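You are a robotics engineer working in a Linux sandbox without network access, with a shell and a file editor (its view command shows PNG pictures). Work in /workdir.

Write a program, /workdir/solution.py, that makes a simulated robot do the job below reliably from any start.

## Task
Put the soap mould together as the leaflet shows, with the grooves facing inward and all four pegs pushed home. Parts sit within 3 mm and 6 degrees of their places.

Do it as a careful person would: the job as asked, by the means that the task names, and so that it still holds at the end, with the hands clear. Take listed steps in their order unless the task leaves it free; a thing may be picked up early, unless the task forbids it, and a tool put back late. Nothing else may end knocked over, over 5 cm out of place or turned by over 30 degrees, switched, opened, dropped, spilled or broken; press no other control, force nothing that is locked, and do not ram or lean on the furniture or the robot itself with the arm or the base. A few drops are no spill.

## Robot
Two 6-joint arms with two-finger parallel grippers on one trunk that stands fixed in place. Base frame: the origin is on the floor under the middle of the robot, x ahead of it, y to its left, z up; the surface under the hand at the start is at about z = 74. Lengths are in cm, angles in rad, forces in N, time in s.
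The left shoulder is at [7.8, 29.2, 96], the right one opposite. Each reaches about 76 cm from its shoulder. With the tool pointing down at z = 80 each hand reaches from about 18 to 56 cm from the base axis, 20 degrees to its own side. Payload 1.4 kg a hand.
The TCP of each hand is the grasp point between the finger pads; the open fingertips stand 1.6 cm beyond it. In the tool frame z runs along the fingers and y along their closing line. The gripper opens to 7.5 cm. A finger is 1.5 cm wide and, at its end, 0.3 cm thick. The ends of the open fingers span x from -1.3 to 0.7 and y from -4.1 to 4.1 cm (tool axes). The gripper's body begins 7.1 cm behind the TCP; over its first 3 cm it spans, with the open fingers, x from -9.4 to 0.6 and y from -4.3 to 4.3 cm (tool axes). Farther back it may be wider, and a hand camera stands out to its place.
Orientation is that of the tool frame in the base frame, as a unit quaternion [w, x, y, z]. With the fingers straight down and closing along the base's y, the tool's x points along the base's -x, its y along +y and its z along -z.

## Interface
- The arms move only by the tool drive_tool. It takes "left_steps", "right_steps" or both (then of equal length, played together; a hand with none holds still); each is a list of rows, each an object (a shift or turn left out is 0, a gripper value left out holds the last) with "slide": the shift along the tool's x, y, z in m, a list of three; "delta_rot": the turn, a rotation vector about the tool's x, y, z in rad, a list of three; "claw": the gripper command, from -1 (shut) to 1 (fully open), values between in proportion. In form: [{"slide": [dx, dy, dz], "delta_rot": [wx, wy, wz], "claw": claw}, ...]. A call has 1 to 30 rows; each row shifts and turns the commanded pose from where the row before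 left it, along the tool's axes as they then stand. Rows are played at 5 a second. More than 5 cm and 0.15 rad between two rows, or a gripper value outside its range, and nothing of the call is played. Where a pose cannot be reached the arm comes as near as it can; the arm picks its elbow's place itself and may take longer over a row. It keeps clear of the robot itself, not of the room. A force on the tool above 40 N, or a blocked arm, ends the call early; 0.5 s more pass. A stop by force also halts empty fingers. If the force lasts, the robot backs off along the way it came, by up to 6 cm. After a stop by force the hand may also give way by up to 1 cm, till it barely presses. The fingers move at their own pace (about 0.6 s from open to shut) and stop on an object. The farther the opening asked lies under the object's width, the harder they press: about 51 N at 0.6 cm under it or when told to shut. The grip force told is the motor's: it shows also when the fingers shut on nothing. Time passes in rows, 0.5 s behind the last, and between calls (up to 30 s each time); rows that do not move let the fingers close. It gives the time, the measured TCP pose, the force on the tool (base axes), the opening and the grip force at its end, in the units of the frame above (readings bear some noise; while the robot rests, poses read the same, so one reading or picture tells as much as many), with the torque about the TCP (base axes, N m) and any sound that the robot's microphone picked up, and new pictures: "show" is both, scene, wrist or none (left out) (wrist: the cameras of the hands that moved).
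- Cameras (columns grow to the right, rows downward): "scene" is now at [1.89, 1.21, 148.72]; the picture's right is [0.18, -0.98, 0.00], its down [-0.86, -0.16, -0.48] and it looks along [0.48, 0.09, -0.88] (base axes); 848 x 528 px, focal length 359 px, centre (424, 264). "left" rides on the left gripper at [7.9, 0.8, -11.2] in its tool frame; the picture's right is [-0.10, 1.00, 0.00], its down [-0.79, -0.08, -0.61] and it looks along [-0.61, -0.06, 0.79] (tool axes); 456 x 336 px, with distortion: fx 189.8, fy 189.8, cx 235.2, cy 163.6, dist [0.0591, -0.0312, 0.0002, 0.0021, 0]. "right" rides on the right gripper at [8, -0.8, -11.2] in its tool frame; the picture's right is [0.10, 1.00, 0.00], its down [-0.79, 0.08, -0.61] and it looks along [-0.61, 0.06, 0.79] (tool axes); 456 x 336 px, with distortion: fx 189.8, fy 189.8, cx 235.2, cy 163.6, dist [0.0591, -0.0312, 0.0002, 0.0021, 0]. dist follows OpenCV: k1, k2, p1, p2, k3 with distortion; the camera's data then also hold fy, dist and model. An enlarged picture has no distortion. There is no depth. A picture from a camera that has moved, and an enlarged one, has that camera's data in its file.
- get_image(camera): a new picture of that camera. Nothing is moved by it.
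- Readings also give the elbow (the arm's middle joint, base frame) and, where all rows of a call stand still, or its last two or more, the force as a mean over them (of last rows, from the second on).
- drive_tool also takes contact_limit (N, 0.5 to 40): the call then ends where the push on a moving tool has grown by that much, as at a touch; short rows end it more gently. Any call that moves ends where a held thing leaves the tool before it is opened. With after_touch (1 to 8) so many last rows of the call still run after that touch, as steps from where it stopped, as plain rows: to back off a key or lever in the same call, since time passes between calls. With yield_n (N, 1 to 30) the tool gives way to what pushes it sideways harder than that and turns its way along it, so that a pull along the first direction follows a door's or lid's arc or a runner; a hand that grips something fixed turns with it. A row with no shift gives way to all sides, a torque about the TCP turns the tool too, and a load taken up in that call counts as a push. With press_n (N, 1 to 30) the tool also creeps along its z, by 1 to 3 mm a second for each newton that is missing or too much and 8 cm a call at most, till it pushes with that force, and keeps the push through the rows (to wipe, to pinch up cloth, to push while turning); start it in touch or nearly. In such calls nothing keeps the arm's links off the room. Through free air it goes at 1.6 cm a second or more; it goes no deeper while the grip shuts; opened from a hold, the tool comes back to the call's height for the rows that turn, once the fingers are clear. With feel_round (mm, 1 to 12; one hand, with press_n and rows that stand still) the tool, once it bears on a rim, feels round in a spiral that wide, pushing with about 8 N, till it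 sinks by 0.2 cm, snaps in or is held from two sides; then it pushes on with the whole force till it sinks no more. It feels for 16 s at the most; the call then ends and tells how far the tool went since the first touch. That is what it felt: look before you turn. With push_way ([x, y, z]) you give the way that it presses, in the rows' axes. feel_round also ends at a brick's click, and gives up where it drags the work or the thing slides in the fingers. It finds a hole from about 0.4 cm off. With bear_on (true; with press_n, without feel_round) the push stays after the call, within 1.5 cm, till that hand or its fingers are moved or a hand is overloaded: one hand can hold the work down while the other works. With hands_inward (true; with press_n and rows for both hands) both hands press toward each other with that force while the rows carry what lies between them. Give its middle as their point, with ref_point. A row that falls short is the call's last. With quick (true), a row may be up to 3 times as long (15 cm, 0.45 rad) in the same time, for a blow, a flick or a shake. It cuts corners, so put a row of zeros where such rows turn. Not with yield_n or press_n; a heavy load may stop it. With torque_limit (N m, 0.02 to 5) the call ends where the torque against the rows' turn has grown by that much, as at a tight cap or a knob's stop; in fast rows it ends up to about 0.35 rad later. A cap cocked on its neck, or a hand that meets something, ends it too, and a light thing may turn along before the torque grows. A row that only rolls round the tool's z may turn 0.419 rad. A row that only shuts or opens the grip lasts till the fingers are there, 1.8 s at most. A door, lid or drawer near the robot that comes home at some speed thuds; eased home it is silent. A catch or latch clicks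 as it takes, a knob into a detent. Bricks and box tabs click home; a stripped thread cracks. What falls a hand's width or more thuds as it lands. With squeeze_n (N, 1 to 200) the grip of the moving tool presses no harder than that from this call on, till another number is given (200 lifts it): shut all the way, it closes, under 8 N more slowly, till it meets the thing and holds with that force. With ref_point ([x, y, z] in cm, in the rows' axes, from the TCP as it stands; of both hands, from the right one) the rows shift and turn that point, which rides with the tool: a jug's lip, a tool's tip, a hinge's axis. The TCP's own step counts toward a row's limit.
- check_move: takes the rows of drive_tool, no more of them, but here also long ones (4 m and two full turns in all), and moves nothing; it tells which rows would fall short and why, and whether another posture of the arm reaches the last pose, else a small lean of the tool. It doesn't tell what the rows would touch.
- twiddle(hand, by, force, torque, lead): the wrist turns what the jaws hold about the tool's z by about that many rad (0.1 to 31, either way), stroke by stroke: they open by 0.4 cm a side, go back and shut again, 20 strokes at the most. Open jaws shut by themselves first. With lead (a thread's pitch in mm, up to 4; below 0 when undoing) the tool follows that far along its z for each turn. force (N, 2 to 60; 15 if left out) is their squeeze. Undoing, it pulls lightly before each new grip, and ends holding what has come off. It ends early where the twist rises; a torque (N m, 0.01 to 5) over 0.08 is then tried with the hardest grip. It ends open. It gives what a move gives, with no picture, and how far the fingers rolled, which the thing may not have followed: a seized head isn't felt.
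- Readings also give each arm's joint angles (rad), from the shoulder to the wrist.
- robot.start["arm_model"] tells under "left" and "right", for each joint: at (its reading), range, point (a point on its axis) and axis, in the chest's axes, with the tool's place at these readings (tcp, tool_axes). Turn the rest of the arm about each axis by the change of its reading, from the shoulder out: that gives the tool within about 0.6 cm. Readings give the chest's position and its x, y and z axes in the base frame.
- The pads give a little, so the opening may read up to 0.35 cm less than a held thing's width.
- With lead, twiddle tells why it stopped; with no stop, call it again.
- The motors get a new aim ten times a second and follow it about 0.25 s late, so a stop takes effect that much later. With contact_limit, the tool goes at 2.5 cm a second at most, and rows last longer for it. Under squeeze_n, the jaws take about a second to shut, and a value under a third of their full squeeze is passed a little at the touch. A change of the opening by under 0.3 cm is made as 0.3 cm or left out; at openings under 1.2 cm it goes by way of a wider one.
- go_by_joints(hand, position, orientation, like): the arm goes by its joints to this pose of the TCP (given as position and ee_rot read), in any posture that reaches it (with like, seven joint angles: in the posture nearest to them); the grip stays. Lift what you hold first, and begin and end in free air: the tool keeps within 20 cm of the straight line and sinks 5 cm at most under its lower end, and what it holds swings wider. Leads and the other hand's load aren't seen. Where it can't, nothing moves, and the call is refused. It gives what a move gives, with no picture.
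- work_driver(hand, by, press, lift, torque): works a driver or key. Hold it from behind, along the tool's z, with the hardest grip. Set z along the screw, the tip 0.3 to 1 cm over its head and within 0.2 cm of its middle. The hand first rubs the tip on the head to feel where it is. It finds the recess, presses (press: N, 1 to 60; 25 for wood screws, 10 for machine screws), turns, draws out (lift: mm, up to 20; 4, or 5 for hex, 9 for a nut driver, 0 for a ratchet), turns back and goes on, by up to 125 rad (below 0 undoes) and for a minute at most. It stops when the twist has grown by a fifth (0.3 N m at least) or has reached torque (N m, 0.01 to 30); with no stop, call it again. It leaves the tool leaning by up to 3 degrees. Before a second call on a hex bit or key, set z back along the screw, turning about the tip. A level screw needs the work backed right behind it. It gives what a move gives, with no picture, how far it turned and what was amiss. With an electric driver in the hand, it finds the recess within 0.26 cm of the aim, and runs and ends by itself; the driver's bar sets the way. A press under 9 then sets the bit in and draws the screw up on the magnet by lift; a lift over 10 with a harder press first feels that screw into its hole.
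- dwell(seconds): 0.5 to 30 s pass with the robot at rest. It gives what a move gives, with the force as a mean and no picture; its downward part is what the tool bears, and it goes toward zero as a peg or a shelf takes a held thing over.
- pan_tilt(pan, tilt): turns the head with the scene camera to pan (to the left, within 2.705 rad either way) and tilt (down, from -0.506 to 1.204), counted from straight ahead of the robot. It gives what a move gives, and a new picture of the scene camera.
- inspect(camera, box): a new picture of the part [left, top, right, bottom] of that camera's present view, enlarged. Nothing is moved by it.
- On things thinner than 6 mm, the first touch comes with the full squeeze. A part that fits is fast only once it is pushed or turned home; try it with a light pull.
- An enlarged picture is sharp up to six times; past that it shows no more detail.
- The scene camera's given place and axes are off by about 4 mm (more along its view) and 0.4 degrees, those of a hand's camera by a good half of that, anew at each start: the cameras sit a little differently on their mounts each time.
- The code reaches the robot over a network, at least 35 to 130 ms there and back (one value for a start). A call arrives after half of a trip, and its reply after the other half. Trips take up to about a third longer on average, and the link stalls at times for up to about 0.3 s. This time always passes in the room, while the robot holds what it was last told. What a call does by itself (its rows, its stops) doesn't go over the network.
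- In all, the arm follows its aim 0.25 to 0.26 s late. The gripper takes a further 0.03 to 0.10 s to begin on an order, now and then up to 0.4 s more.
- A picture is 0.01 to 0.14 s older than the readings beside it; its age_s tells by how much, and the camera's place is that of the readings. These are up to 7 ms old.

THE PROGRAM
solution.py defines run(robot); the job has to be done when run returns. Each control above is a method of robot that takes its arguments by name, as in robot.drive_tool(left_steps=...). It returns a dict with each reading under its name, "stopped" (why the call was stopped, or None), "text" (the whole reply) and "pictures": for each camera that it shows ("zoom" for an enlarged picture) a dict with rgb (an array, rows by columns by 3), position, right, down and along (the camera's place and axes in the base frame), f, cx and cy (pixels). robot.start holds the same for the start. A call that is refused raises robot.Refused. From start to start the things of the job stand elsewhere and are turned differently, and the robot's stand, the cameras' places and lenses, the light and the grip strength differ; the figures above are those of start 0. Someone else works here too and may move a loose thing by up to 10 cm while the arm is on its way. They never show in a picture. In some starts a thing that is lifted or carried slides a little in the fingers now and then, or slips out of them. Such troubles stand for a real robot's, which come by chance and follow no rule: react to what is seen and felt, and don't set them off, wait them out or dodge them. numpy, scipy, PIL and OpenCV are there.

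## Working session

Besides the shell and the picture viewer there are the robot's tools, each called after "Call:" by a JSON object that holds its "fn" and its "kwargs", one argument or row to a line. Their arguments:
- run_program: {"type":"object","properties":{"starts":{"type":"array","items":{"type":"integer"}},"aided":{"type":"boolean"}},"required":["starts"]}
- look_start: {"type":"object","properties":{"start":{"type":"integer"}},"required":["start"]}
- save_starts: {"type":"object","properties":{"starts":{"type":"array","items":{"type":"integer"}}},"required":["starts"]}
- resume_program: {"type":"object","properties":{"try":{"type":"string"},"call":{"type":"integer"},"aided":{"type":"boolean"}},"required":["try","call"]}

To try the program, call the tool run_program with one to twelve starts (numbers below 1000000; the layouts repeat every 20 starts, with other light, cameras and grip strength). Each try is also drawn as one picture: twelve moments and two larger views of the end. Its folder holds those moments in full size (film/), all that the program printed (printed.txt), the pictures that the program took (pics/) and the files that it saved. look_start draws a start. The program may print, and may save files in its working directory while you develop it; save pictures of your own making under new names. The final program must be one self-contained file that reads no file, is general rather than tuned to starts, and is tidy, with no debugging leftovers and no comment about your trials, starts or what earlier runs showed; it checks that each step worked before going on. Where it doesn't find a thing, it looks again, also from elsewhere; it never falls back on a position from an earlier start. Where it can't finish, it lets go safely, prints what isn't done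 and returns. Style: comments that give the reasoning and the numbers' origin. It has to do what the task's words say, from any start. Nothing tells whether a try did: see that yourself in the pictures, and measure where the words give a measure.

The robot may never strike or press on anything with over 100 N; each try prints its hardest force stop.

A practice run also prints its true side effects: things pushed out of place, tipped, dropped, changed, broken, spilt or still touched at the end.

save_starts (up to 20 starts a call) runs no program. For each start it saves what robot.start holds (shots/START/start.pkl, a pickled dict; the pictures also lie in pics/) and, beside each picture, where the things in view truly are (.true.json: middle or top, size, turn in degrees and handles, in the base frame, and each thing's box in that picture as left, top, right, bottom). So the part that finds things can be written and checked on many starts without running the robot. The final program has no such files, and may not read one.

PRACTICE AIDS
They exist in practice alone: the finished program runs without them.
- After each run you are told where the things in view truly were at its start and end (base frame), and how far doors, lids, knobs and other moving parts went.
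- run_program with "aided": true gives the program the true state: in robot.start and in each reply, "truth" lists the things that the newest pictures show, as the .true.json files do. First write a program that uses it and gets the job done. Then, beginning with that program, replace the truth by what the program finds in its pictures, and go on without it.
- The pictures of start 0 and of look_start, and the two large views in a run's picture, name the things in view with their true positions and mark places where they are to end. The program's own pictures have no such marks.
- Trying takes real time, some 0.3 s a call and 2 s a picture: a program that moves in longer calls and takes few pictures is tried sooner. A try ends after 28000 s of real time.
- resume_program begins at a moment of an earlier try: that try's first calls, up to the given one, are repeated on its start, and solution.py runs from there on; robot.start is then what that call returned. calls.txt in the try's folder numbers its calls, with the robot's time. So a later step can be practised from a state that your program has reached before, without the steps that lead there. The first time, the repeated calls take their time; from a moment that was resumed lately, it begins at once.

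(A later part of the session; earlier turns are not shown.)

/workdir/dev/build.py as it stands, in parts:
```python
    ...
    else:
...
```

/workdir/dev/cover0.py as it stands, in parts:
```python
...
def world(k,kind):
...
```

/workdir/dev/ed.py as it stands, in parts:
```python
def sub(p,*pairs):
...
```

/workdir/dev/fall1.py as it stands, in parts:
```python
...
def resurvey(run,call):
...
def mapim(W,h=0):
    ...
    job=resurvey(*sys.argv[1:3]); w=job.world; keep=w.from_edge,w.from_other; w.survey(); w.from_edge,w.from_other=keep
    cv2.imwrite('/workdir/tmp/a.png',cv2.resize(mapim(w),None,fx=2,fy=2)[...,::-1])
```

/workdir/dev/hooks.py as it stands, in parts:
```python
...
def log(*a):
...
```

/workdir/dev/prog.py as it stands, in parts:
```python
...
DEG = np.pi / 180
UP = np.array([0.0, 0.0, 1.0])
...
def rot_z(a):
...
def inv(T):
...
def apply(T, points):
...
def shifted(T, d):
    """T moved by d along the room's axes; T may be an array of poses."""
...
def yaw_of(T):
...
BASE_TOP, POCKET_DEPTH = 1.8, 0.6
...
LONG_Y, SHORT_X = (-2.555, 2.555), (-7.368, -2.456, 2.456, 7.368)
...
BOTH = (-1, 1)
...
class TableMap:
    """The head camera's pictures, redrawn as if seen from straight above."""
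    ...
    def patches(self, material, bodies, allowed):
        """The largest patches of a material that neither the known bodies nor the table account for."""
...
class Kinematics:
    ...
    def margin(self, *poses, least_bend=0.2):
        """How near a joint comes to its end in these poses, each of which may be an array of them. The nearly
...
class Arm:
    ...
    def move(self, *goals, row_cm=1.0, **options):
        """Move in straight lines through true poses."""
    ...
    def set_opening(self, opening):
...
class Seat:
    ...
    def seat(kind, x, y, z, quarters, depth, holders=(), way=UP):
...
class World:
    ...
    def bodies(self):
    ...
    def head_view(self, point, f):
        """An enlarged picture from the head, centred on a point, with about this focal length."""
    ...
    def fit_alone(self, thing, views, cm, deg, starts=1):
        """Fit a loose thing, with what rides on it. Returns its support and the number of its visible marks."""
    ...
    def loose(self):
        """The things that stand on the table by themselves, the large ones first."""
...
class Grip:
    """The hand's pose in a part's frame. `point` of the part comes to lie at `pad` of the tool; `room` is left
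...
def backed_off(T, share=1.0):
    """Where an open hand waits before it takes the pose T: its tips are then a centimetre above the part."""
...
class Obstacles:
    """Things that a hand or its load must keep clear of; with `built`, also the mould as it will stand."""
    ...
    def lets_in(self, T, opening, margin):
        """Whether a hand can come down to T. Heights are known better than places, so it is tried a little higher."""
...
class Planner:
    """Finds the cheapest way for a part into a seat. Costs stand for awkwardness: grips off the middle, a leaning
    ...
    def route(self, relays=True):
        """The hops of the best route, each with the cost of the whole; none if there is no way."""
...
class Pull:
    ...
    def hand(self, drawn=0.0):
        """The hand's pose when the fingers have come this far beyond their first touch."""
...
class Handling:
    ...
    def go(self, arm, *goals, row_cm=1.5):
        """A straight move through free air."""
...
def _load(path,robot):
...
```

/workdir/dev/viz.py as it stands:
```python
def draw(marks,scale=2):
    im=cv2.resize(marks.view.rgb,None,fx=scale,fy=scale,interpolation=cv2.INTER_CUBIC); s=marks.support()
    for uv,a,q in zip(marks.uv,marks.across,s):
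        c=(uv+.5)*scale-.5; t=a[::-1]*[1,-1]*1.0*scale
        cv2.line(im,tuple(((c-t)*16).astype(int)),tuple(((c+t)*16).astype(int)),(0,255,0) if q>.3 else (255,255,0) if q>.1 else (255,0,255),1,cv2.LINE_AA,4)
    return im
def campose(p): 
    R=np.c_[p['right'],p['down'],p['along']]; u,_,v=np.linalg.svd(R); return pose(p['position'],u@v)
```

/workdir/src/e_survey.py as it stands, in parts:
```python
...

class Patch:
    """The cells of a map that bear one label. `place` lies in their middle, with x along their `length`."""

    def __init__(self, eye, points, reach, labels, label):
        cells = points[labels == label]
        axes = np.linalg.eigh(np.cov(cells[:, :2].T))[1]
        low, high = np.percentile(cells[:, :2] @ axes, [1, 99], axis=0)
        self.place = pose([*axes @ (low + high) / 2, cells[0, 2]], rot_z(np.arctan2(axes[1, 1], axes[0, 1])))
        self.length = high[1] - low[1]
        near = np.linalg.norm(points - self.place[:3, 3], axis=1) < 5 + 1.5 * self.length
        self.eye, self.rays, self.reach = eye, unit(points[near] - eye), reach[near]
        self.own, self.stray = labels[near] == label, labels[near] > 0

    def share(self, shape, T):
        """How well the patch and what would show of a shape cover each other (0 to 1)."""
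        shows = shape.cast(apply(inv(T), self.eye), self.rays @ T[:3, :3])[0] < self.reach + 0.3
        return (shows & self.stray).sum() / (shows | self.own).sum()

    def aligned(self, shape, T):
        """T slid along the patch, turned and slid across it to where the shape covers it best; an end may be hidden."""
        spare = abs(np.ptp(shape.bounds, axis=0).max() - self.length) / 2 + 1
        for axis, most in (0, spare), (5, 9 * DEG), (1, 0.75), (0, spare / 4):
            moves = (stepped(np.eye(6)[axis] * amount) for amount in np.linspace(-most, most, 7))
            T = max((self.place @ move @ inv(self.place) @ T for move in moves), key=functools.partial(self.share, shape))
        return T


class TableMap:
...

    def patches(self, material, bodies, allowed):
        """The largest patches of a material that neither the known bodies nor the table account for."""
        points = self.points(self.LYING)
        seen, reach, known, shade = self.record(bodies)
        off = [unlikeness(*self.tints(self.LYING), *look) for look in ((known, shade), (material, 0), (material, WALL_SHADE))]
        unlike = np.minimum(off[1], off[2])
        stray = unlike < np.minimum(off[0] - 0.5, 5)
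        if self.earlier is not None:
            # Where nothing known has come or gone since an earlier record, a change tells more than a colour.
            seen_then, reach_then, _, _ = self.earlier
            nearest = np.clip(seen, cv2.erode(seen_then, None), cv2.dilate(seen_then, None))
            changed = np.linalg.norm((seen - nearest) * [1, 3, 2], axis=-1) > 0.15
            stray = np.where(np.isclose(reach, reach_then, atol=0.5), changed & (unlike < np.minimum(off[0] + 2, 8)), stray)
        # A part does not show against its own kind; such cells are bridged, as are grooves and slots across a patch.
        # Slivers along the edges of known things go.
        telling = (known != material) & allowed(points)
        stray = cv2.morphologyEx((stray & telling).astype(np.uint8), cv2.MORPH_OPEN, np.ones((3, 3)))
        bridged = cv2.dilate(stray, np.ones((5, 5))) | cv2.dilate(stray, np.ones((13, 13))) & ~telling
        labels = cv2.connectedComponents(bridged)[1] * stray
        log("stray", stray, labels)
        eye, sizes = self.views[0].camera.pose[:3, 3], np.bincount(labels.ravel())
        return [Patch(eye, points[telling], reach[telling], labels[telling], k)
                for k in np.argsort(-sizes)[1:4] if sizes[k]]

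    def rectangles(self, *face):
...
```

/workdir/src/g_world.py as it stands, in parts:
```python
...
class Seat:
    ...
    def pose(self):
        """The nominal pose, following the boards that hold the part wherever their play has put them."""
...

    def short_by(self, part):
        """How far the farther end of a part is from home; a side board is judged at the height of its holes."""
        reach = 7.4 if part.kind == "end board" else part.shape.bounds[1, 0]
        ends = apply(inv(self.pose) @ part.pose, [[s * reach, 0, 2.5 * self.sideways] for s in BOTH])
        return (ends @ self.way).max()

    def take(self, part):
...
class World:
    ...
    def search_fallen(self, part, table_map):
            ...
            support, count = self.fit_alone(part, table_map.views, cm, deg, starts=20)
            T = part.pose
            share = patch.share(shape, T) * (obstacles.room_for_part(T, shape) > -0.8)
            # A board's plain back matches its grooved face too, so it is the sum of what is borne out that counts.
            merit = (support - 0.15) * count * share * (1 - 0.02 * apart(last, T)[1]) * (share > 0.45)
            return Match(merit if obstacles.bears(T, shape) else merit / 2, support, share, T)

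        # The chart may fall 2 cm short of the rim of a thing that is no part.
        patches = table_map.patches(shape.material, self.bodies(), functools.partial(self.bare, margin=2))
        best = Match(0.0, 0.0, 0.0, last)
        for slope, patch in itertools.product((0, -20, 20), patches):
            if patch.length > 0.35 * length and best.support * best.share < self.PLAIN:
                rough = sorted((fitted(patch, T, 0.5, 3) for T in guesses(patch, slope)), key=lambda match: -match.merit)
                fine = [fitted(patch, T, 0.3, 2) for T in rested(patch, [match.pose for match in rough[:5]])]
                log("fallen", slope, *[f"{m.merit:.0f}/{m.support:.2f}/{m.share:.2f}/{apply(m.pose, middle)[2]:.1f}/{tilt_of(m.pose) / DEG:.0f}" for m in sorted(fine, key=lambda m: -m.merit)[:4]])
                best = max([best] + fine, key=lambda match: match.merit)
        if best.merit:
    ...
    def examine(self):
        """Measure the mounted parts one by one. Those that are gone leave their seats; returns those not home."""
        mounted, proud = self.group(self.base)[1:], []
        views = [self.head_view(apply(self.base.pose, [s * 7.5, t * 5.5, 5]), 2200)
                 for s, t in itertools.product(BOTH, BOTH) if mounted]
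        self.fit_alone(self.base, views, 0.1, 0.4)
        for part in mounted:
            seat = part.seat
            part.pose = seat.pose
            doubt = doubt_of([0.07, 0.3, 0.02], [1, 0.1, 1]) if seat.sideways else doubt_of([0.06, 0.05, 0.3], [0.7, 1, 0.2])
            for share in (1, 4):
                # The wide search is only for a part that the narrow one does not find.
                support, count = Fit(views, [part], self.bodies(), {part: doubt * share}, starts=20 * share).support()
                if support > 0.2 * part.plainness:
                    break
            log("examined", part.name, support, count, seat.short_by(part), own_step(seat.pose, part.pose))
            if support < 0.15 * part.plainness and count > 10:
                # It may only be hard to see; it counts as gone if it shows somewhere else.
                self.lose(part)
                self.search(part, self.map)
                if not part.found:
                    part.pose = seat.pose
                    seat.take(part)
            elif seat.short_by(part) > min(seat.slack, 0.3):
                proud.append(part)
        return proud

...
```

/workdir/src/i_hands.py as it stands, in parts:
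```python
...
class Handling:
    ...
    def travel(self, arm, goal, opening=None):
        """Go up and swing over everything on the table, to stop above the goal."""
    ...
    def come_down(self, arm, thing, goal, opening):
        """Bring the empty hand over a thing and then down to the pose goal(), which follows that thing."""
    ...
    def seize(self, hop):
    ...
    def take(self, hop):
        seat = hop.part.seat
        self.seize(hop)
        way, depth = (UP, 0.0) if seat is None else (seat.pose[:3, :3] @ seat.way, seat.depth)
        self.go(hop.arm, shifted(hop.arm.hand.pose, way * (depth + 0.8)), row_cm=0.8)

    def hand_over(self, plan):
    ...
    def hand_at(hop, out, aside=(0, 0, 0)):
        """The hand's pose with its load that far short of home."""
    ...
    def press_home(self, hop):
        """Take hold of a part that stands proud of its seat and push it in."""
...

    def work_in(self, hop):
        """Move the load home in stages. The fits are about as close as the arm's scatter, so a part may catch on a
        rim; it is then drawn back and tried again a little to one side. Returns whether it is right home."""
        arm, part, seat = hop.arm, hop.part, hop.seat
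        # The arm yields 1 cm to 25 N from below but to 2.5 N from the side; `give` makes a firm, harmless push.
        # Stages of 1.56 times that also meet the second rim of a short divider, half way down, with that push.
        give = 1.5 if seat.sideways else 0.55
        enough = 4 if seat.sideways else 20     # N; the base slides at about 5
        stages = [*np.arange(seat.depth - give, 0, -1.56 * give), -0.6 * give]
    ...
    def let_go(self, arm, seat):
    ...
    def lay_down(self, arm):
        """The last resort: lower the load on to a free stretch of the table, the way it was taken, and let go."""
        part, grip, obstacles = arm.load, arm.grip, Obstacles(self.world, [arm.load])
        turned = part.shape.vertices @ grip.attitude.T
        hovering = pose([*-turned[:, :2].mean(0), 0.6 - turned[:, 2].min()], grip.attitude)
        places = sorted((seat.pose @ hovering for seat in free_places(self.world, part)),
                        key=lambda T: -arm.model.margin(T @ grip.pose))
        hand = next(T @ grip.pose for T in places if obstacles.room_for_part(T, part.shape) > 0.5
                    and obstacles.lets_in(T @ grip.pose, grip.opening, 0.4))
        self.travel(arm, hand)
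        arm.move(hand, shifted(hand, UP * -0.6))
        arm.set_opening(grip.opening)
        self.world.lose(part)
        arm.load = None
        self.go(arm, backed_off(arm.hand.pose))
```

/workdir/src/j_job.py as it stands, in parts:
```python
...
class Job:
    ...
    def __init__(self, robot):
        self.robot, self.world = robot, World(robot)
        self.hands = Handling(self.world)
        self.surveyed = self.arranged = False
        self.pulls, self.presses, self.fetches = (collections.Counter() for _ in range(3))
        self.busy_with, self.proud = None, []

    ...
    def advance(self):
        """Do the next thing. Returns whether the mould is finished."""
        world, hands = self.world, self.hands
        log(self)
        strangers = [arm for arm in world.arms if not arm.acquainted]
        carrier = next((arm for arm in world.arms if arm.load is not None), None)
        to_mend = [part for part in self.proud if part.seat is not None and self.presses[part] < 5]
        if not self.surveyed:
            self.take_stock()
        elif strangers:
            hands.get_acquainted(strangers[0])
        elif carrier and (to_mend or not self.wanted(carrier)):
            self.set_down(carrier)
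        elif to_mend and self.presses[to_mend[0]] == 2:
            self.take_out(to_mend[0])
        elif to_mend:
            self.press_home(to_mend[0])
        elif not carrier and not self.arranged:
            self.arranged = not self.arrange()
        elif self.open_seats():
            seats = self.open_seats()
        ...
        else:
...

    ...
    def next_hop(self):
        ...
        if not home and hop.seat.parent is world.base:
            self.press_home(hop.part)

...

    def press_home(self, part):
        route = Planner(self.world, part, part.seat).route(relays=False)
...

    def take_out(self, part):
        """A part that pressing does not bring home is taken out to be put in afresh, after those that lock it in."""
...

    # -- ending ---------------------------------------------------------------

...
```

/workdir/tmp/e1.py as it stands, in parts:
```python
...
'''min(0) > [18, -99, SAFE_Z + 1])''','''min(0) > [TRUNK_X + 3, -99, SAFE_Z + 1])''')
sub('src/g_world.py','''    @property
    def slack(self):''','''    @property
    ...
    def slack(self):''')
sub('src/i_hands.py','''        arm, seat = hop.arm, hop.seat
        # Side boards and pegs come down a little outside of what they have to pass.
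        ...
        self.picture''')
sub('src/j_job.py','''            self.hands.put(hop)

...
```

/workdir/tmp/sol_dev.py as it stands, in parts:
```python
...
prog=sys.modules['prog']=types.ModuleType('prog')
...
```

```bash
cd /workdir/dev && cat > q.py <<'EOF'
from fall1 import *
prog._LOG=sys.stdout
job=resurvey('043_start4016','416'); w=job.world; keep=w.from_edge,w.from_other
w.map=TableMap([w.head_view(p,1100) for p in w.TILES],w.record)
for t in w.loose():
    t.found=t.found and w.fit_alone(t,w.map.views,0.3,1,starts=8)[0]>0.3
P=w.map.patches(BROWN_WOOD,w.bodies(),functools.partial(w.bare,margin=2))
for p in P: print(p.place[:3,3],yaw_of(p.place)/DEG,p.length,p.own.sum())
im=mapim(w,1.5); s,l=prog._STRAY[0]; l=l[::-1,::-1]; im2=im.copy()
rng=np.random.default_rng(1)
for k in np.unique(l)[1:]: im2[l==k]=rng.integers(0,255,3)
cv2.imwrite('/workdir/tmp/a.png',cv2.resize(np.hstack([im[100:,60:360],im2[100:,60:360]]),None,fx=2.4,fy=2.4)[...,::-1])
EOF
python q.py
```

```text
[41.41 35.15 75.5 ] 139.93658123439755 39.23214771678211 2885
```

View /workdir/tmp/a.png

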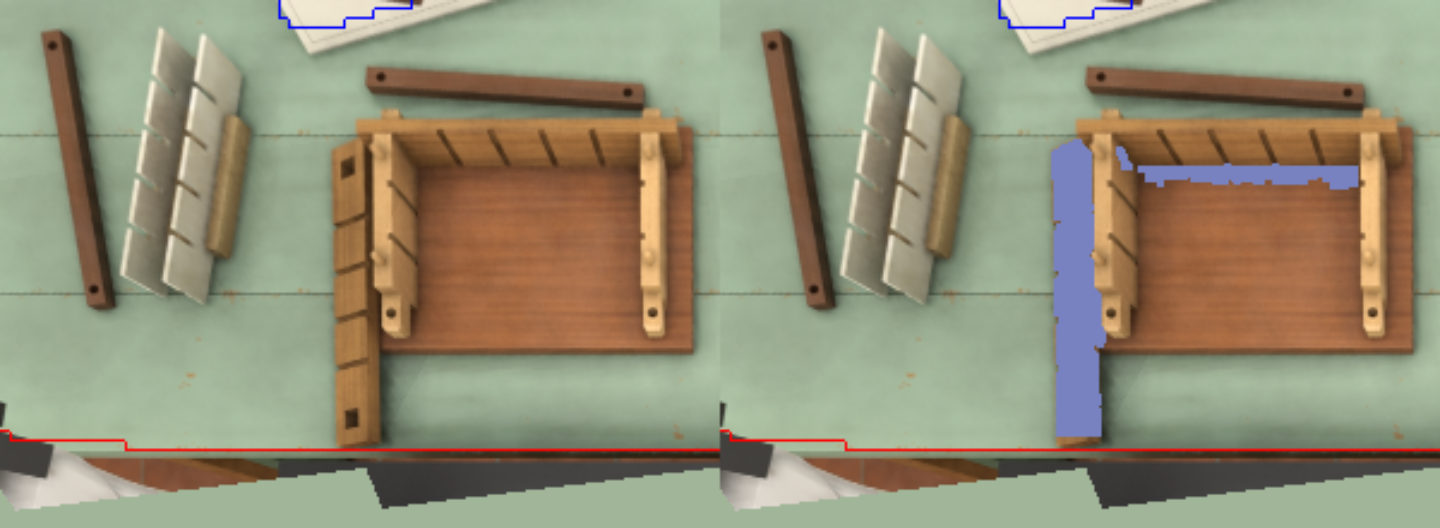

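```bash
cd /workdir && cp -r src src_043 && cat > dev/e.py <<'EOF'
from ed import sub
sub('src/e_survey.py',
'''    """The cells of a map that bear one label. `place` lies in their middle, with x along their `length`."""

    def __init__(self, eye, points, reach, labels, label):
        cells = points[labels == label]
''','''    """Some of the stray cells of a map. `place` lies in their middle, with x along their `length`."""

    def __init__(self, eye, points, reach, stray, own):
        cells = points[own]
''',
'''        self.own, self.stray = labels[near] == label, labels[near] > 0
''','''        self.own, self.stray = own[near], stray[near]
''',
'''class Patch:
''','''def fullest_strip(xy, width):
    """Which points lie in the straight strip of that width that holds most of them."""
    best = np.zeros(len(xy), bool)
    for yaw in np.arange(0, 180, 3) * DEG:
        across = xy @ [np.cos(yaw), np.sin(yaw)]
        ordered = np.sort(across)
        low = ordered[(np.searchsorted(ordered, ordered + width) - np.arange(len(xy))).argmax()]
        best = max(best, (low <= across) & (across < low + width), key=np.sum)
    return best


class Patch:
''',
'''    def patches(self, material, bodies, allowed):
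        """The largest patches of a material that neither the known bodies nor the table account for."""
        points = self.points(self.LYING)
''','''    def patches(self, shape, bodies, allowed):
        """The largest patches of a shape's material that neither the known bodies nor the table account for."""
        points, material = self.points(self.LYING), shape.material
''',
'''        eye, sizes = self.views[0].camera.pose[:3, 3], np.bincount(labels.ravel())
        return [Patch(eye, points[telling], reach[telling], labels[telling], k)
                for k in np.argsort(-sizes)[1:4] if sizes[k]]
''','''        # Shadows and other parts may adjoin, so a patch is cut to the part's width, as seen at up to 45 degrees.
        width = 0.5 + 1.4 * np.hypot(*np.sort(np.ptp(shape.bounds, axis=0))[:2])
        points, reach, stray, labels = (cells[telling] for cells in (points, reach, stray > 0, labels))
        patches = []
        while len(patches) < 3 and np.bincount(labels)[1:].max(initial=0) > 8:
            own = labels == 1 + np.bincount(labels)[1:].argmax()
            own[own.copy()] = fullest_strip(points[own, :2], width)
            labels[own] = 0
            patches.append(Patch(self.views[0].camera.pose[:3, 3], points, reach, stray, own))
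        return patches
''')
sub('src/g_world.py','table_map.patches(shape.material, self','table_map.patches(shape, self')
sub('src/i_hands.py','''        self.travel(arm, hand)
        arm.move(hand, shifted''','''        try:
            self.travel(arm, hand)
        except Trouble:
            if np.linalg.norm((arm.hand.pose - hand)[:2, 3]) > 3:
                raise
        arm.move(hand, shifted''')
EOF
cd dev && python e.py; ls -d ../runs/*/pics | cut -d/ -f3 | cut -d_ -f1 | uniq -c | tr '\n' ' '; df -h /workdir | tail -1
sed -i "s/p.__dict__.setdefault(\"fallen\",False);/p.__dict__.setdefault(\"fallen\",False); p.__dict__.setdefault('trail',[]);/" fall0.py
(python fall2.py '043*' > ../tmp/f43.txt 2>&1 &) ; timeout 560 python fall2.py '034*' > ../tmp/f34.txt 2>&1; cat ../tmp/f43.txt ../tmp/f34.txt
```

```text
      1 002       1 003      10 029       4 030      12 031       1 032      12 033      12 034       1 042      10 043       1 044       1 045 /dev/vda        252G   19G   64G  23% /
4000 87 end board 1 found 0.61  [46.4 -2.4 76.1] tilt 70 err 0.4  20s
4000 242 side board 1 found 0.59  [42.  36.8 80.5] tilt 99 err 0.7  17s
4000 368 side board 2 found 0.52  [45.1 25.1 81.3] tilt 84 err 0.4  85s
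4012 104 end board 1 found 0.64  [ 50.  -19.8  77.6] tilt 0 err 0.5  7s
4012 189 side board 1 found 0.54  [53.7 30.4 80.2] tilt 87 err 0.6  21s
4012 323 side board 2 found 0.59  [42.3 21.3 81.4] tilt 89 err 0.4  100s
4014 109 end board 1 found 0.58  [43.2 -7.3 74.9] tilt 90 err 1.1  15s
4014 230 end board 2 found 0.54  [ 61.2 -16.6  77.6] tilt 0 err 1.1  6s
4014 356 side board 1 found 0.47  [47.1 46.2 76.5] tilt 0 err 1.0  4s
4014 419 side board 2 found 0.67  [43.7 45.5 74.8] tilt 90 err 1.1  16s
4016 34 end board 1 found 0.50  [38.2 -2.4 75.8] tilt 76 err 0.5  17s
4016 66 end board 1 NOT   0.21  [38.2 -2.4 75.7] tilt 76 err 9.1 ([42.8, 5.4, 76.9], -93.0, 89) 146s
4016 291 side board 1 found 0.60  [44.4 50.9 74.7] tilt 90 err 0.5  20s
4016 416 side board 2 found 0.57  [36.  41.6 75.7] tilt 116 err 0.5  19s
4018 76 end board 1 found 0.60  [ 37.6 -12.3  76.4] tilt 84 err 0.5  18s
4018 181 end board 2 found 0.71  [ 75.5 -34.7  74.9] tilt 90 err 0.6  16s
4012 102 end board 1 found 0.64  [ 50.2 -19.7  77.6] tilt 0 err 0.4  7s
4012 181 side board 1 found 0.58  [52.8 32.7 74.8] tilt 90 err 0.5  20s
4012 329 side board 2 found 0.36  [44.3 19.  82.5] tilt 68 err 0.5  110s
4013 55 end board 1 found 0.38  [34.4 -4.  74.9] tilt 90 err 1.1  28s
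4013 165 end board 2 found 0.60  [51.8  0.8 77.6] tilt 0 err 0.9  5s
4013 245 side board 1 found 0.57  [46.3 47.5 74.8] tilt 91 err 1.2  20s
4013 377 side board 2 found 0.55  [41.9 30.8 81.6] tilt 89 err 1.0  97s
4014 114 end board 1 found 0.47  [38.9 -0.8 75.6] tilt 79 err 1.1  15s
4014 248 end board 2 found 0.66  [ 61.1 -25.2  74.9] tilt 90 err 1.1  21s
4014 382 side board 1 found 0.58  [49.2 48.  74.8] tilt 91 err 1.1  20s
4014 412 side board 1 found 0.57  [51.2 48.1 74.8] tilt 90 err 1.1  21s
4014 439 side board 1 found 0.56  [49.9 40.1 76. ] tilt 90 err 0.9  39s
4015 79 end board 2 found 0.41  [42.7  5.8 76.2] tilt 72 err 0.4  34s
4015 202 side board 1 found 0.50  [43.7 49.3 75.7] tilt 64 err 0.4  21s
```

```bash
cd /workdir/dev; pgrep -af fall2; tail -5 ../tmp/f43.txt; timeout 500 python fall2.py '043_start4016' 66 -v 2>&1 | cut -c1-170
```

```text
4018 432 side board 1 found 0.57  [43.5 29.8 75.7] tilt 66 err 0.4  14s
4019 228 side board 2 found 0.64  [54.5 45.9 74.7] tilt 90 err 1.4 ([55.6, 46.7, 74.7], 3.0, 90) 20s
5002 336 peg 1 found 1.16  [ 67.1 -24.4  74.7] tilt 88 err -1.0  2s
5002 397 peg 1 found 1.05  [ 61.8 -26.9  74.7] tilt 88 err 0.1  3s
5002 543 peg 3 found 0.74  [51.5 -8.4 77.6] tilt 109 err 2.2 ([52.8, -8.5, 75.8], 82.0, 107) 7s
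  18 fallen 0 5/0.21/0.54/77.0/99 0/0.28/0.00/75.6/95 -0/0.06/0.00/76.4/67 -0/0.06/0.00/77.6/34
  27 fallen 0 -0/0.05/0.00/75.2/86 -0/0.06/0.00/75.0/90 -0/0.06/0.00/76.4/64 -0/0.05/0.00/76.3/65
  39 fallen -20 -0/0.08/0.00/80.1/36 -0/0.06/0.00/80.1/37 -0/0.05/0.00/79.1/62 -0/0.07/0.00/79.1/66
  46 fallen -20 -6/0.06/0.75/80.1/35 -8/0.04/0.69/78.6/94 -8/0.07/0.71/78.6/122 -8/0.04/0.64/78.6/66
  60 fallen 20 2/0.19/0.50/78.4/96 -1/0.13/0.53/78.0/119 -3/0.07/0.56/78.6/117 -5/0.07/0.55/79.2/68
  69 fallen 20 -0/0.04/0.00/78.8/63 -0/0.07/0.00/78.4/85 -0/0.07/0.00/78.8/90 -0/0.07/0.00/78.5/125
  69 in seat? end board at (-13, 0) 0.05 266
  69 in seat? end board at (13, 0) 0.02 711
  69 search end board 1 0.21 True [38.08 1.08 74.83] 2.70 75.72
  84 fallen 0 5/0.21/0.54/77.0/99 0/0.28/0.00/75.6/95 -0/0.06/0.00/76.4/67 -0/0.06/0.00/77.6/34
  93 fallen 0 -0/0.05/0.00/75.2/86 -0/0.06/0.00/75.0/90 -0/0.06/0.00/76.4/64 -0/0.05/0.00/76.3/65
 106 fallen -20 -0/0.08/0.00/80.1/36 -0/0.06/0.00/80.1/37 -0/0.05/0.00/79.1/62 -0/0.07/0.00/79.1/66
 112 fallen -20 -6/0.06/0.75/80.1/35 -8/0.04/0.69/78.6/94 -8/0.07/0.71/78.6/122 -8/0.04/0.64/78.6/66
 126 fallen 20 2/0.19/0.50/78.4/96 -1/0.13/0.53/78.0/119 -3/0.07/0.56/78.6/117 -5/0.07/0.55/79.2/68
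 136 fallen 20 -0/0.04/0.00/78.8/63 -0/0.07/0.00/78.4/85 -0/0.07/0.00/78.8/90 -0/0.07/0.00/78.5/125
 136 in seat? end board at (-13, 0) 0.05 266
 136 in seat? end board at (13, 0) 0.02 711
 136 search end board 2 0.21 True [40.49 9.16 85.47] 19.00 14.32
4016 66 end board 1 NOT    [38.2 -2.4 75.7] tilt 76 err 9.1 ([42.8, 5.4, 76.9], -93.0, 89) 135s
```

```bash
cd /workdir && python dev/build.py runs/043_start6021/state_675.pkl batten
```

```text
(no output)
```

Call:
{"fn": "resume_program", "kwargs": {
  "try": "043_start6021",
  "call": 675
}}

```text
start 6021: the program ran to its end; ended at 732 s after 171 calls; force stops 1, the hardest at 51 N; side effects: none; picture: runs/046_start6021/film.png
truly, at the start (base frame, cm): soap mould base middle [37.5, 6.3, 74.9], turned -93.0 degrees; mould end board middle [43.4, -14.6, 77.6], turned -97.0 degrees; mould side board middle [40.3, 26.2, 76.5], turned 1.0 degrees; long divider middle [35.1, 36.5, 77.1], turned -7.0 degrees; top batten middle [53.1, 6.2, 74.6], turned -89.0 degrees; mould end board middle [39.4, -22.1, 77.6], turned 90.0 degrees; mould side board middle [40.6, 29.9, 76.5], turned -2.0 degrees; long divider middle [35.6, 40.6, 77.1], turned -7.0 degrees; top batten middle [53.6, 50.7, 74.6], turned -178.0 degrees; short divider middle [36.9, -29.6, 77.1], turned -83.0 degrees; mould peg middle [51.8, -28.5, 78.2], turned -77.0 degrees; short divider middle [37.3, -33.3, 77.1], turned -83.0 degrees; mould peg middle [52.7, -32.1, 78.2], turned -77.0 degrees; short divider middle [37.8, -37.0, 77.1], turned -83.0 degrees; mould peg middle [53.5, -35.7, 78.2], turned -77.0 degrees; short divider middle [38.2, -40.7, 77.1], turned -83.0 degrees
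truly, at the end (base frame, cm): soap mould base middle [33.7, 47.9, 76.5], turned -29.0 degrees; mould end board middle [44.9, 41.9, 81.0], turned -29.0 degrees; mould side board middle [37.7, 55.3, 79.3], turned -29.0 degrees; long divider middle [34.9, 50.5, 79.7], turned -29.0 degrees; top batten middle [53.1, 6.2, 74.6], turned -89.0 degrees; mould end board middle [22.3, 54.6, 79.8], turned 151.0 degrees; mould side board middle [29.6, 41.1, 80.5], turned 151.0 degrees; long divider middle [32.3, 46.4, 80.1], turned -28.0 degrees; top batten middle [53.6, 50.7, 74.7], turned -178.0 degrees; short divider middle [36.8, -29.1, 77.1], turned -83.0 degrees; mould peg middle [40.3, 34.0, 82.3], turned 166.0 degrees; short divider middle [37.3, -32.8, 77.1], turned -83.0 degrees; mould peg middle [49.5, 50.2, 80.9], turned 105.0 degrees; short divider middle [38.3, -40.4, 77.1], turned -83.0 degrees; mould peg middle [17.6, 46.6, 81.2], turned 136.0 degrees; short divider middle [27.2, 51.9, 79.5], turned -30.0 degrees
Trouble: something holds the left hand back
Trouble: something holds the left hand back
Trouble: something holds the left hand back
Trouble: something holds the left hand back
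Trouble: something holds the left hand back
Trouble: something holds the left hand back
Trouble: something holds the left hand back
Trouble: something holds the left hand back
Trouble: something holds the left hand back
Not done: long divider at (0, 3), short divider at (-7, 0), short divider at (-2, 0), short divider at (2, 0), short divider at (7, 0), batten at (0, -5), batten at (0, 5)
```

```bash
cd /workdir && grep -v "   move\|  look\|STATE\|in seat\|fallen\|examined .*board\|examined peg\|try 0" runs/046_start6021/log.txt | cut -c1-150 | head -90
```

```text
 322 examined long divider 1 0.42 1156 0.26 [-0.05  0.00  0.18 |-0.4  0.4 -0.1]
 322 examined long divider 2 0.42 1162 1.44 [-0.09 -0.10  0.79 |-0.9  3.0  0.7]
 322 examined short divider 1 0.48 370 0.18 [ 0.01 -0.04  0.15 | 0.2 -0.2 -0.0]
 322 SET DOWN short divider 2 short rack at -6
 369 let go short divider 2 [ 0.08 -0.02  0.00 | 0.1  0.0 -0.2]
 384 examined long divider 1 0.42 1157 0.26 [-0.05  0.01  0.19 |-0.4  0.3 -0.1]
 384 examined long divider 2 0.42 1160 1.43 [-0.09 -0.11  0.78 |-0.9  3.0  0.7]
 384 examined short divider 1 0.48 376 0.18 [ 0.01 -0.04  0.15 | 0.1 -0.2 -0.0]
 384 PRESS long divider 2 1
 429 stage 0.16 try 1 short 0.34 [-0.09 -0.09 -0.13 | 0.0 -0.2 -1.1] [-0.80 0.40 3.20]
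 452 stage -0.33 try 1 short 0.24 [ 0.12  0.25 -0.56 |-0.6 -0.2 -1.5] [-0.70 3.20 12.70]
 466 let go long divider 2 [ 0.12 -0.08  0.11 | 2.5  0.8  1.3]
 484 examined long divider 1 0.43 1137 0.26 [-0.04 -0.00  0.17 |-0.4  0.4 -0.1]
 484 examined long divider 2 0.41 1154 1.32 [-0.07 -0.08  0.77 |-0.5  2.6  0.6]
 484 examined short divider 1 0.49 374 0.19 [ 0.01 -0.04  0.16 | 0.2 -0.2 -0.0]
 484 PRESS long divider 2 1
 507 wide 0.15 0.43 201 [ 0.22 -0.06  0.40 | 0.1  3.1 -0.6] look 19
 528 let go long divider 2 [ 0.10 -0.05  0.09 | 2.4  0.8  1.2]
 546 examined long divider 1 0.43 1130 0.25 [-0.04  0.00  0.18 |-0.4  0.3 -0.1]
 546 examined long divider 2 0.42 1151 1.29 [-0.06 -0.09  0.75 |-1.1  2.5  0.6]
 546 examined short divider 1 0.48 370 0.18 [ 0.01 -0.04  0.15 | 0.1 -0.2 -0.0]
 546 TAKE OUT long divider 2 short divider 1 1
 581 TROUBLE something holds the left hand back 
 608 TROUBLE something holds the left hand back 
 614 TROUBLE something holds the left hand back 
 620 TROUBLE something holds the left hand back 
 627 TROUBLE something holds the left hand back 
 633 TROUBLE something holds the left hand back 
 640 TROUBLE something holds the left hand back 
 646 TROUBLE something holds the left hand back 
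 652 TROUBLE something holds the left hand back 
 652 SET DOWN short divider 1 None
 690 END 846 peak MB 248
```

```bash
cd /workdir && grep "STATE\|PRESS\|TAKE" runs/046_start6021/log.txt | head -12; awk '$1>=546 && $1<=610' runs/046_start6021/log.txt | grep "move" | cut -c1-170; cat > dev/t1.py <<'EOF'

def tell(R,what):
    r=R.get_image(camera='scene'); t=r['truth']; t=t['things'] if isinstance(t,dict) and 'things' in t else t
    print(what,[(x['centre'],x.get('yaw')) for x in t if any(k in x['name'] for k in ('long divider','base','side board')) and 'holder' not in x['name']])
def test(R):
    job=_load('/workdir/runs/046_start6021/state_724.pkl',R); w,h=job.world,job.hands
    part=job.proud[0]; seat=part.seat
    part.pose=seat.pose@pose([0,-0.4,0.15],rot_z(2.5*DEG)); print(part.pose[:3,3],yaw_of(part.pose)/DEG)
    tell(R,'start')
    P=Planner(w,part,seat)
    for k,(arm,grip) in enumerate(P.holds):
        for t,turn in enumerate(part.turns):
            if apply(seat.pose@pose(R=rot_z(turn)),grip.point)[1]>seat.pose[1,3]-5.5: P.costs[:,t,k]=np.inf
    hop=P.route(relays=False)[0]; hop=hop._replace(turn=hop.start); arm=hop.arm
    h.seize(hop); tell(R,'seized')
    for d in (0,0.7,1.4,2.1,2.8):
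        arm.move(shifted(h.hand_at(hop,0.1),[-d,0,0])); print(d,arm.force); tell(R,'pushed')
    arm.move(h.hand_at(hop,0)); h.let_go(arm,seat); tell(R,'end')
EOF
```

```text
 295 STATE 675 open ['short divider at (-7, 0)'] 3
 322 STATE 687 open ['short divider at (-7, 0)'] 3
 369 STATE 717 open ['short divider at (-7, 0)'] 3
 384 STATE 728 open ['short divider at (-7, 0)'] 3
 384 PRESS long divider 2 1
 466 STATE 761 open ['short divider at (-7, 0)'] 3
 484 STATE 772 open ['short divider at (-7, 0)'] 3
 484 PRESS long divider 2 1
 528 STATE 795 open ['short divider at (-7, 0)'] 3
 546 STATE 806 open ['short divider at (-7, 0)'] 3
 546 TAKE OUT long divider 2 short divider 1 1
 581 STATE 824 open ['short divider at (-7, 0)'] 4
 553    move l 23 open 2.9 gap 2.92 by [25.06 -42.38 -11.49] lag [-0.15 -0.09  0.09 |-0.0  0.3 -0.0] F [0, 1, 1] 
 556    move l 2 gap 2.92 by [0.21 -0.15 -3.21] lag [-0.09 -0.13  0.01 |-0.0  0.1 -0.1] F [-2, 1, 0] 
 559    move l 4 gap 2.92 by [0.37 0.06 -3.15] lag [-0.15 -0.10  0.08 |-0.0  0.2  0.2] F [0, 0, 0] 
 562    move l 1 gap 2.92 by [0.20 0.21 -0.09] lag [-0.14 -0.10  0.07 | 0.1  0.1 -0.0] F [0, 1, 0] 
 565    move l 1 gap 2.92 by [0.20 0.23 -0.10] lag [-0.13 -0.14  0.02 | 0.1 -0.0 -0.0] F [0, 0, 1] 
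 569    move l 2 open 0.0 gap 0.40 by [0.13 0.14 -0.02] lag [-0.12 -0.01 -0.02 | 0.2  0.1  0.1] F [1, 0, 0] 
 579    move l 10 gap 0.47 by [0.10 0.12 5.83] lag [-0.38  1.25 -0.86 | 4.1  0.7 -0.0] F [0, 0, -16] 
 605    move l 23 gap 0.47 by [-25.04 40.33 13.42] lag [-0.94  0.94 -0.56 | 1.7  3.7  0.5] F [0, 0, -16] 
```

```bash
cd /workdir && sed -i 's/state_724/state_728/' dev/t1.py && python dev/mk.py dev/t1.py && sed -n "726,730p" runs/046_start6021/calls.txt
```

```text
726 615.1 s inspect
727 615.1 s inspect
728 615.2 s inspect
729 623.7 s drive_tool
730 623.7 s inspect
```

Call:
{"fn": "resume_program", "kwargs": {
  "try": "046_start6021",
  "call": 728,
  "aided": true
}}

```text
start 6021: the program crashed; ended at 636 s after 28 calls; force stops 0; side effects: none; picture: runs/047_start6021/film.png
truly, at the start (base frame, cm): soap mould base middle [37.5, 6.3, 74.9], turned -93.0 degrees; mould end board middle [43.4, -14.6, 77.6], turned -97.0 degrees; mould side board middle [40.3, 26.2, 76.5], turned 1.0 degrees; long divider middle [35.1, 36.5, 77.1], turned -7.0 degrees; top batten middle [53.1, 6.2, 74.6], turned -89.0 degrees; mould end board middle [39.4, -22.1, 77.6], turned 90.0 degrees; mould side board middle [40.6, 29.9, 76.5], turned -2.0 degrees; long divider middle [35.6, 40.6, 77.1], turned -7.0 degrees; top batten middle [53.6, 50.7, 74.6], turned -178.0 degrees; short divider middle [36.9, -29.6, 77.1], turned -83.0 degrees; mould peg middle [51.8, -28.5, 78.2], turned -77.0 degrees; short divider middle [37.3, -33.3, 77.1], turned -83.0 degrees; mould peg middle [52.7, -32.1, 78.2], turned -77.0 degrees; short divider middle [37.8, -37.0, 77.1], turned -83.0 degrees; mould peg middle [53.5, -35.7, 78.2], turned -77.0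 degrees; short divider middle [38.2, -40.7, 77.1], turned -83.0 degrees
truly, at the end (base frame, cm): soap mould base middle [36.4, 6.0, 74.9], turned -96.0 degrees; mould end board middle [35.2, -6.9, 78.8], turned -96.0 degrees; mould side board middle [44.6, 5.2, 78.3], turned -96.0 degrees; long divider middle [39.0, 5.8, 78.3], turned -96.0 degrees; top batten middle [53.1, 6.2, 74.6], turned -89.0 degrees; mould end board middle [37.7, 18.9, 78.8], turned 84.0 degrees; mould side board middle [28.3, 6.9, 78.3], turned 85.0 degrees; long divider middle [34.3, 6.5, 78.3], turned -94.0 degrees; top batten middle [53.6, 50.7, 74.6], turned -178.0 degrees; short divider middle [36.8, -29.1, 77.1], turned -83.0 degrees; mould peg middle [25.9, -5.9, 79.5], turned 99.0 degrees; short divider middle [37.3, -32.8, 77.1], turned -83.0 degrees; mould peg middle [44.5, -7.9, 79.5], turned 39.0 degrees; short divider middle [38.3, -40.4, 77.1], turned -83.0 degrees; mould peg middle [28.4, 19.8, 79.5], turned 73.0 degrees; short divider middle [37.3, 13.4, 78.3], turned -96.0 degrees
[34.7227264   6.21274832 75.95165799] 88.76193809973188
start [([37.7, 6.4, 74.9], -94.0), ([45.9, 5.8, 78.3], -94.0), ([40.3, 6.2, 78.3], -93.0), ([29.6, 6.9, 78.3], 87.0), ([35.6, 6.7, 78.3], -91.0)]
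seized [([37.7, 6.4, 74.9], -94.0), ([45.9, 5.8, 78.3], -94.0), ([40.3, 6.2, 78.3], -93.0), ([29.6, 6.9, 78.3], 87.0), ([35.6, 6.7, 78.3], -91.0)]
0 [ 4.   0.3 -0.1]
pushed [([37.7, 6.4, 74.9], -94.0), ([45.9, 5.8, 78.3], -94.0), ([40.3, 6.2, 78.3], -93.0), ([29.6, 6.9, 78.3], 87.0), ([35.6, 6.7, 78.3], -91.0)]
0.7 [ 6.4  1.  -0.7]
pushed [([37.6, 6.3, 74.9], -94.0), ([45.8, 5.8, 78.3], -94.0), ([40.2, 6.2, 78.3], -94.0), ([29.5, 6.9, 78.3], 86.0), ([35.4, 6.7, 78.3], -92.0)]
1.4 [ 6.5 -0.8  0.6]
pushed [([37.2, 6.2, 74.9], -95.0), ([45.4, 5.5, 78.3], -95.0), ([39.8, 6.0, 78.3], -95.0), ([29.1, 6.9, 78.3], 85.0), ([35.1, 6.6, 78.3], -93.0)]
2.1 [ 3.4 -0.2  0.4]
pushed [([36.5, 6.0, 74.9], -96.0), ([44.8, 5.1, 78.3], -96.0), ([39.1, 5.7, 78.3], -96.0), ([28.4, 6.9, 78.3], 84.0), ([34.4, 6.4, 78.3], -94.0)]
2.8 [ 5.1 -1.2  1.3]
pushed [([36.0, 5.9, 74.9], -97.0), ([44.2, 4.9, 78.3], -97.0), ([38.6, 5.6, 78.3], -97.0), ([27.9, 6.9, 78.3], 83.0), ([33.8, 6.4, 78.3], -95.0)]
Traceback (most recent call last):
  File "solution.py", line 4, in run
    def run(robot): prog._CFG.pop('drops',None); prog.test(prog._Robot(robot))
                                                 ~~~~~~~~~^^^^^^^^^^^^^^^^^^^^
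  File "/workdir/dev/prog.py", line 2796, in test
    arm.move(h.hand_at(hop,0)); h.let_go(arm,seat); tell(R,'end')
                                ~~~~~~~~^^^^^^^^^^
  File "/workdir/dev/prog.py", line 2391, in let_go
    fit = self.look_at(arm, part, 0.4 if seat.parent is self.world.base else 1.0)
  File "/workdir/dev/prog.py", line 2120, in look_at
    return self.look(arm, apply(thing.pose, thing.shape.bounds.mean(0)), doubts)
           ~~~~~~~~~^^^^^^^^^^^^^^^^^^^^^^^^^^^^^^^^^^^^^^^^^^^^^^^^^^^^^^^^^^^^
  File "/workdir/dev/prog.py", line 2716, in _look2
    try: fit=_look(self,arm,middle,doubts,*a,**k)
             ~~~~~^^^^^^^^^^^^^^^^^^^^^^^^^^^^^^^
  File "/workdir/dev/prog.py", line 2103, in look
    raise Trouble(f"the {thing.name} is not where it was")
prog.Trouble: the base is not where it was
```

```bash
cd /workdir && cat > dev/t1.py <<'EOF'

def tell(R,what):
    r=R.get_image(camera='scene'); t=r['truth']; t=t['things'] if isinstance(t,dict) and 'things' in t else t
    print(what,[(x['centre'],x.get('yaw')) for x in t if any(k in x['name'] for k in ('long divider','base')) and 'holder' not in x['name']])
def test(R):
    job=_load('/workdir/runs/046_start6021/state_728.pkl',R); w,h=job.world,job.hands
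    part=job.proud[0]; seat=part.seat
    part.pose=seat.pose@pose([0,0.4*np.sign(seat.pose[0,1]),0.0],rot_z(2.5*DEG))
    arm=w.arms[1]
    x=-9.8*np.sign(w.base.pose[1,0])
    G=[Grip([x,0,BASE_TOP+4.3],hd,p,0,0) for hd in (0,np.pi) for p in (0,10)]
    g=max(G,key=lambda g:arm.model.margin(w.base.pose@g.pose)); print(g.name,arm.model.margin(w.base.pose@g.pose))
    h.come_down(arm,w.base,lambda:w.base.pose@g.pose,0.0)
    for o in (2,2.6,3.1,3.5):
        arm.set_opening(o); print(o,arm.gap,arm.force); tell(R,'spread')
    arm.set_opening(2); h.go(arm,backed_off(arm.hand.pose)); tell(R,'end')
EOF
python dev/mk.py dev/t1.py
```

```text
(no output)
```

Call:
{"fn": "resume_program", "kwargs": {
  "try": "046_start6021",
  "call": 728,
  "aided": true
}}

```text
start 6021: the program ran to its end; ended at 635 s after 23 calls; force stops 0; side effects: none; picture: runs/048_start6021/film.png
truly, at the start (base frame, cm): soap mould base middle [37.5, 6.3, 74.9], turned -93.0 degrees; mould end board middle [43.4, -14.6, 77.6], turned -97.0 degrees; mould side board middle [40.3, 26.2, 76.5], turned 1.0 degrees; long divider middle [35.1, 36.5, 77.1], turned -7.0 degrees; top batten middle [53.1, 6.2, 74.6], turned -89.0 degrees; mould end board middle [39.4, -22.1, 77.6], turned 90.0 degrees; mould side board middle [40.6, 29.9, 76.5], turned -2.0 degrees; long divider middle [35.6, 40.6, 77.1], turned -7.0 degrees; top batten middle [53.6, 50.7, 74.6], turned -178.0 degrees; short divider middle [36.9, -29.6, 77.1], turned -83.0 degrees; mould peg middle [51.8, -28.5, 78.2], turned -77.0 degrees; short divider middle [37.3, -33.3, 77.1], turned -83.0 degrees; mould peg middle [52.7, -32.1, 78.2], turned -77.0 degrees; short divider middle [37.8, -37.0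, 77.1], turned -83.0 degrees; mould peg middle [53.5, -35.7, 78.2], turned -77.0 degrees; short divider middle [38.2, -40.7, 77.1], turned -83.0 degrees
truly, at the end (base frame, cm): soap mould base middle [37.7, 6.4, 74.9], turned -94.0 degrees; mould end board middle [36.9, -6.6, 78.8], turned -94.0 degrees; mould side board middle [45.9, 5.8, 78.3], turned -94.0 degrees; long divider middle [40.2, 6.2, 78.3], turned -94.0 degrees; top batten middle [53.1, 6.2, 74.6], turned -89.0 degrees; mould end board middle [38.5, 19.3, 78.8], turned 86.0 degrees; mould side board middle [29.5, 6.9, 78.3], turned 87.0 degrees; long divider middle [35.3, 6.7, 78.3], turned -93.0 degrees; top batten middle [53.6, 50.7, 74.6], turned -178.0 degrees; short divider middle [36.8, -29.1, 77.1], turned -83.0 degrees; mould peg middle [27.6, -6.0, 79.5], turned 101.0 degrees; mould peg middle [46.2, -7.3, 79.5], turned 41.0 degrees; mould peg middle [29.1, 19.9, 79.5], turned 72.0 degrees; short divider middle [38.2, 13.8, 78.3], turned -94.0 degrees; mould peg middle [47.8, 18.7, 79.5], turned 41.0 degrees; short divider holder middle [37.5, -34.9, 75.0], turned -83.0 degrees
at -10, heading 180, pitch 10 0.6020431537904675
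2 2.02 [1.  0.3 0.6]
spread [([37.7, 6.4, 74.9], -94.0), ([40.3, 6.2, 78.3], -93.0), ([35.6, 6.7, 78.3], -91.0)]
2.6 2.59 [-0.4 -1.   0.6]
spread [([37.7, 6.4, 74.9], -94.0), ([40.3, 6.2, 78.3], -94.0), ([35.5, 6.7, 78.3], -92.0)]
3.1 2.81 [0.7 0.6 1.9]
spread [([37.7, 6.4, 74.9], -94.0), ([40.3, 6.2, 78.3], -94.0), ([35.5, 6.7, 78.3], -92.0)]
3.5 3.17 [-1.8 -0.4  1.8]
spread [([37.7, 6.4, 74.9], -94.0), ([40.3, 6.2, 78.3], -93.0), ([35.3, 6.7, 78.3], -93.0)]
end [([37.7, 6.4, 74.9], -94.0), ([40.2, 6.2, 78.3], -94.0), ([35.3, 6.7, 78.3], -93.0)]
```

```bash
cd /workdir && cat > dev/e.py <<'EOF'
from ed import sub
s=open('/workdir/src/j_job.py').read()
a=s.index('    def press_home(self, part):'); b=s.index('    # -- ending')
s=s[:a]+'''    def mend(self, part):
        """Bring a mounted part home. The head can't tell a long divider that stands proud from one that has left
        its groove, so both cures are tried in turn."""
        self.mendings[part] += 1
        self.surveyed = False
        log("MEND", part.name, self.mendings[part])
        if part.kind == "long divider" and self.mendings[part] % 2 == 0:
            return self.hands.prise_back(part)
        for hop in Planner(self.world, part, part.seat).route(relays=False):
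            self.hands.press_home(hop._replace(turn=hop.start))

'''+s[b:]
open('/workdir/src/j_job.py','w').write(s)
sub('src/j_job.py',
'''        elif to_mend and self.presses[to_mend[0]] == 2:
            self.take_out(to_mend[0])
        elif to_mend:
            self.press_home(to_mend[0])
''','''        elif to_mend:
            self.mend(to_mend[0])
''',
'if part.seat is not None and self.presses[part] < 5]','if self.mendings[part] < 4]',
'self.pulls, self.presses, self.fetches','self.pulls, self.mendings, self.fetches',
'            self.press_home(hop.part)','            self.mend(hop.part)')
sub('src/g_world.py',
'''    def short_by(self, part):
        """How far the farther end of a part is from home; a side board is judged at the height of its holes."""
        reach = 7.4 if part.kind == "end board" else part.shape.bounds[1, 0]
        ends = apply(inv(self.pose) @ part.pose, [[s * reach, 0, 2.5 * self.sideways] for s in BOTH])
        return (ends @ self.way).max()
''','''    def ends_of(self, part):
        """Both ends of a part, in the seat's frame; a side board is judged at the height of its holes."""
        reach = 7.4 if part.kind == "end board" else part.shape.bounds[1, 0]
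        return apply(inv(self.pose) @ part.pose, [[s * reach, 0, 2.5 * self.sideways] for s in BOTH])

    def short_by(self, part):
        """How far the farther end of a part is from home."""
        return (self.ends_of(part) @ self.way).max()
''',
'''            elif seat.short_by(part) > min(seat.slack, 0.3):''','''            elif seat.short_by(part) > min(seat.slack, 0.3) or (seat.ends_of(part) @ seat.way).min() < -0.5:''')
sub('src/i_hands.py',
'''        seat = hop.part.seat
        self.seize(hop)
        way, depth = (UP, 0.0) if seat is None else (seat.pose[:3, :3] @ seat.way, seat.depth)
        self.go(hop.arm, shifted(hop.arm.hand.pose, way * (depth + 0.8)), row_cm=0.8)
''','''        arm, seat = hop.arm, hop.part.seat
        self.seize(hop)
        way, depth = (UP, 0.0) if seat is None else (seat.pose[:3, :3] @ seat.way, seat.depth)
        seized_at = arm.hand.pose
        try:
            self.go(arm, shifted(seized_at, way * (depth + 0.8)), row_cm=0.8)
        except Trouble:
            if seat is not None and not arm.lost_load:
                # A part that sticks would carry off what it sticks in.
                arm.move(seized_at)
                self.let_go(arm, seat)
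            raise
''',
'''    def work_in(self, hop):''','''    def prise_back(self, divider):
        """Bring back the end of a long divider that is wedged beside its groove. A push would only slide the mould,
        so the shut fingers go into the narrowed cell and open to a little over its proper width."""
        seat, obstacles = divider.seat, Obstacles(self.world)
        # An end that seems too high has gone away from the head camera, one that seems too low toward it.
        x, _, rise = max(seat.ends_of(divider), key=lambda end: abs(end[2]))
        cell = np.sign([x, rise * seat.pose[0, 1], 1]) * [9.8, LONG_Y[1], 4.3]
        grips = [Grip(cell, heading, pitch, 0, 0).pose for heading in (0, np.pi) for pitch in (-10, 0, 10, 20)]
        arm, grip = max(((arm, T) for T in grips if obstacles.lets_in(seat.pose @ T, 2, 0.1) for arm in self.world.arms),
                        key=lambda hold: hold[0].model.margin(seat.pose @ hold[1]))
        self.come_down(arm, self.world.base, lambda: seat.pose @ grip, 0)
        for opening in (2, 3, 3.5, 3.9, 2):
            arm.set_opening(opening)
        self.go(arm, backed_off(arm.hand.pose), row_cm=1.0)

    def work_in(self, hop):''')
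EOF
cd dev && python e.py && cd .. && cat >> dev/hooks.py <<'EOF'
_load0=_load
def _load(path,robot):
    o=_load0(path,robot)
    if isinstance(o,Job) and hasattr(o,'presses'): o.mendings=collections.Counter()
    return o
EOF
python dev/build.py runs/046_start6021/state_728.pkl
```

```text
(no output)
```

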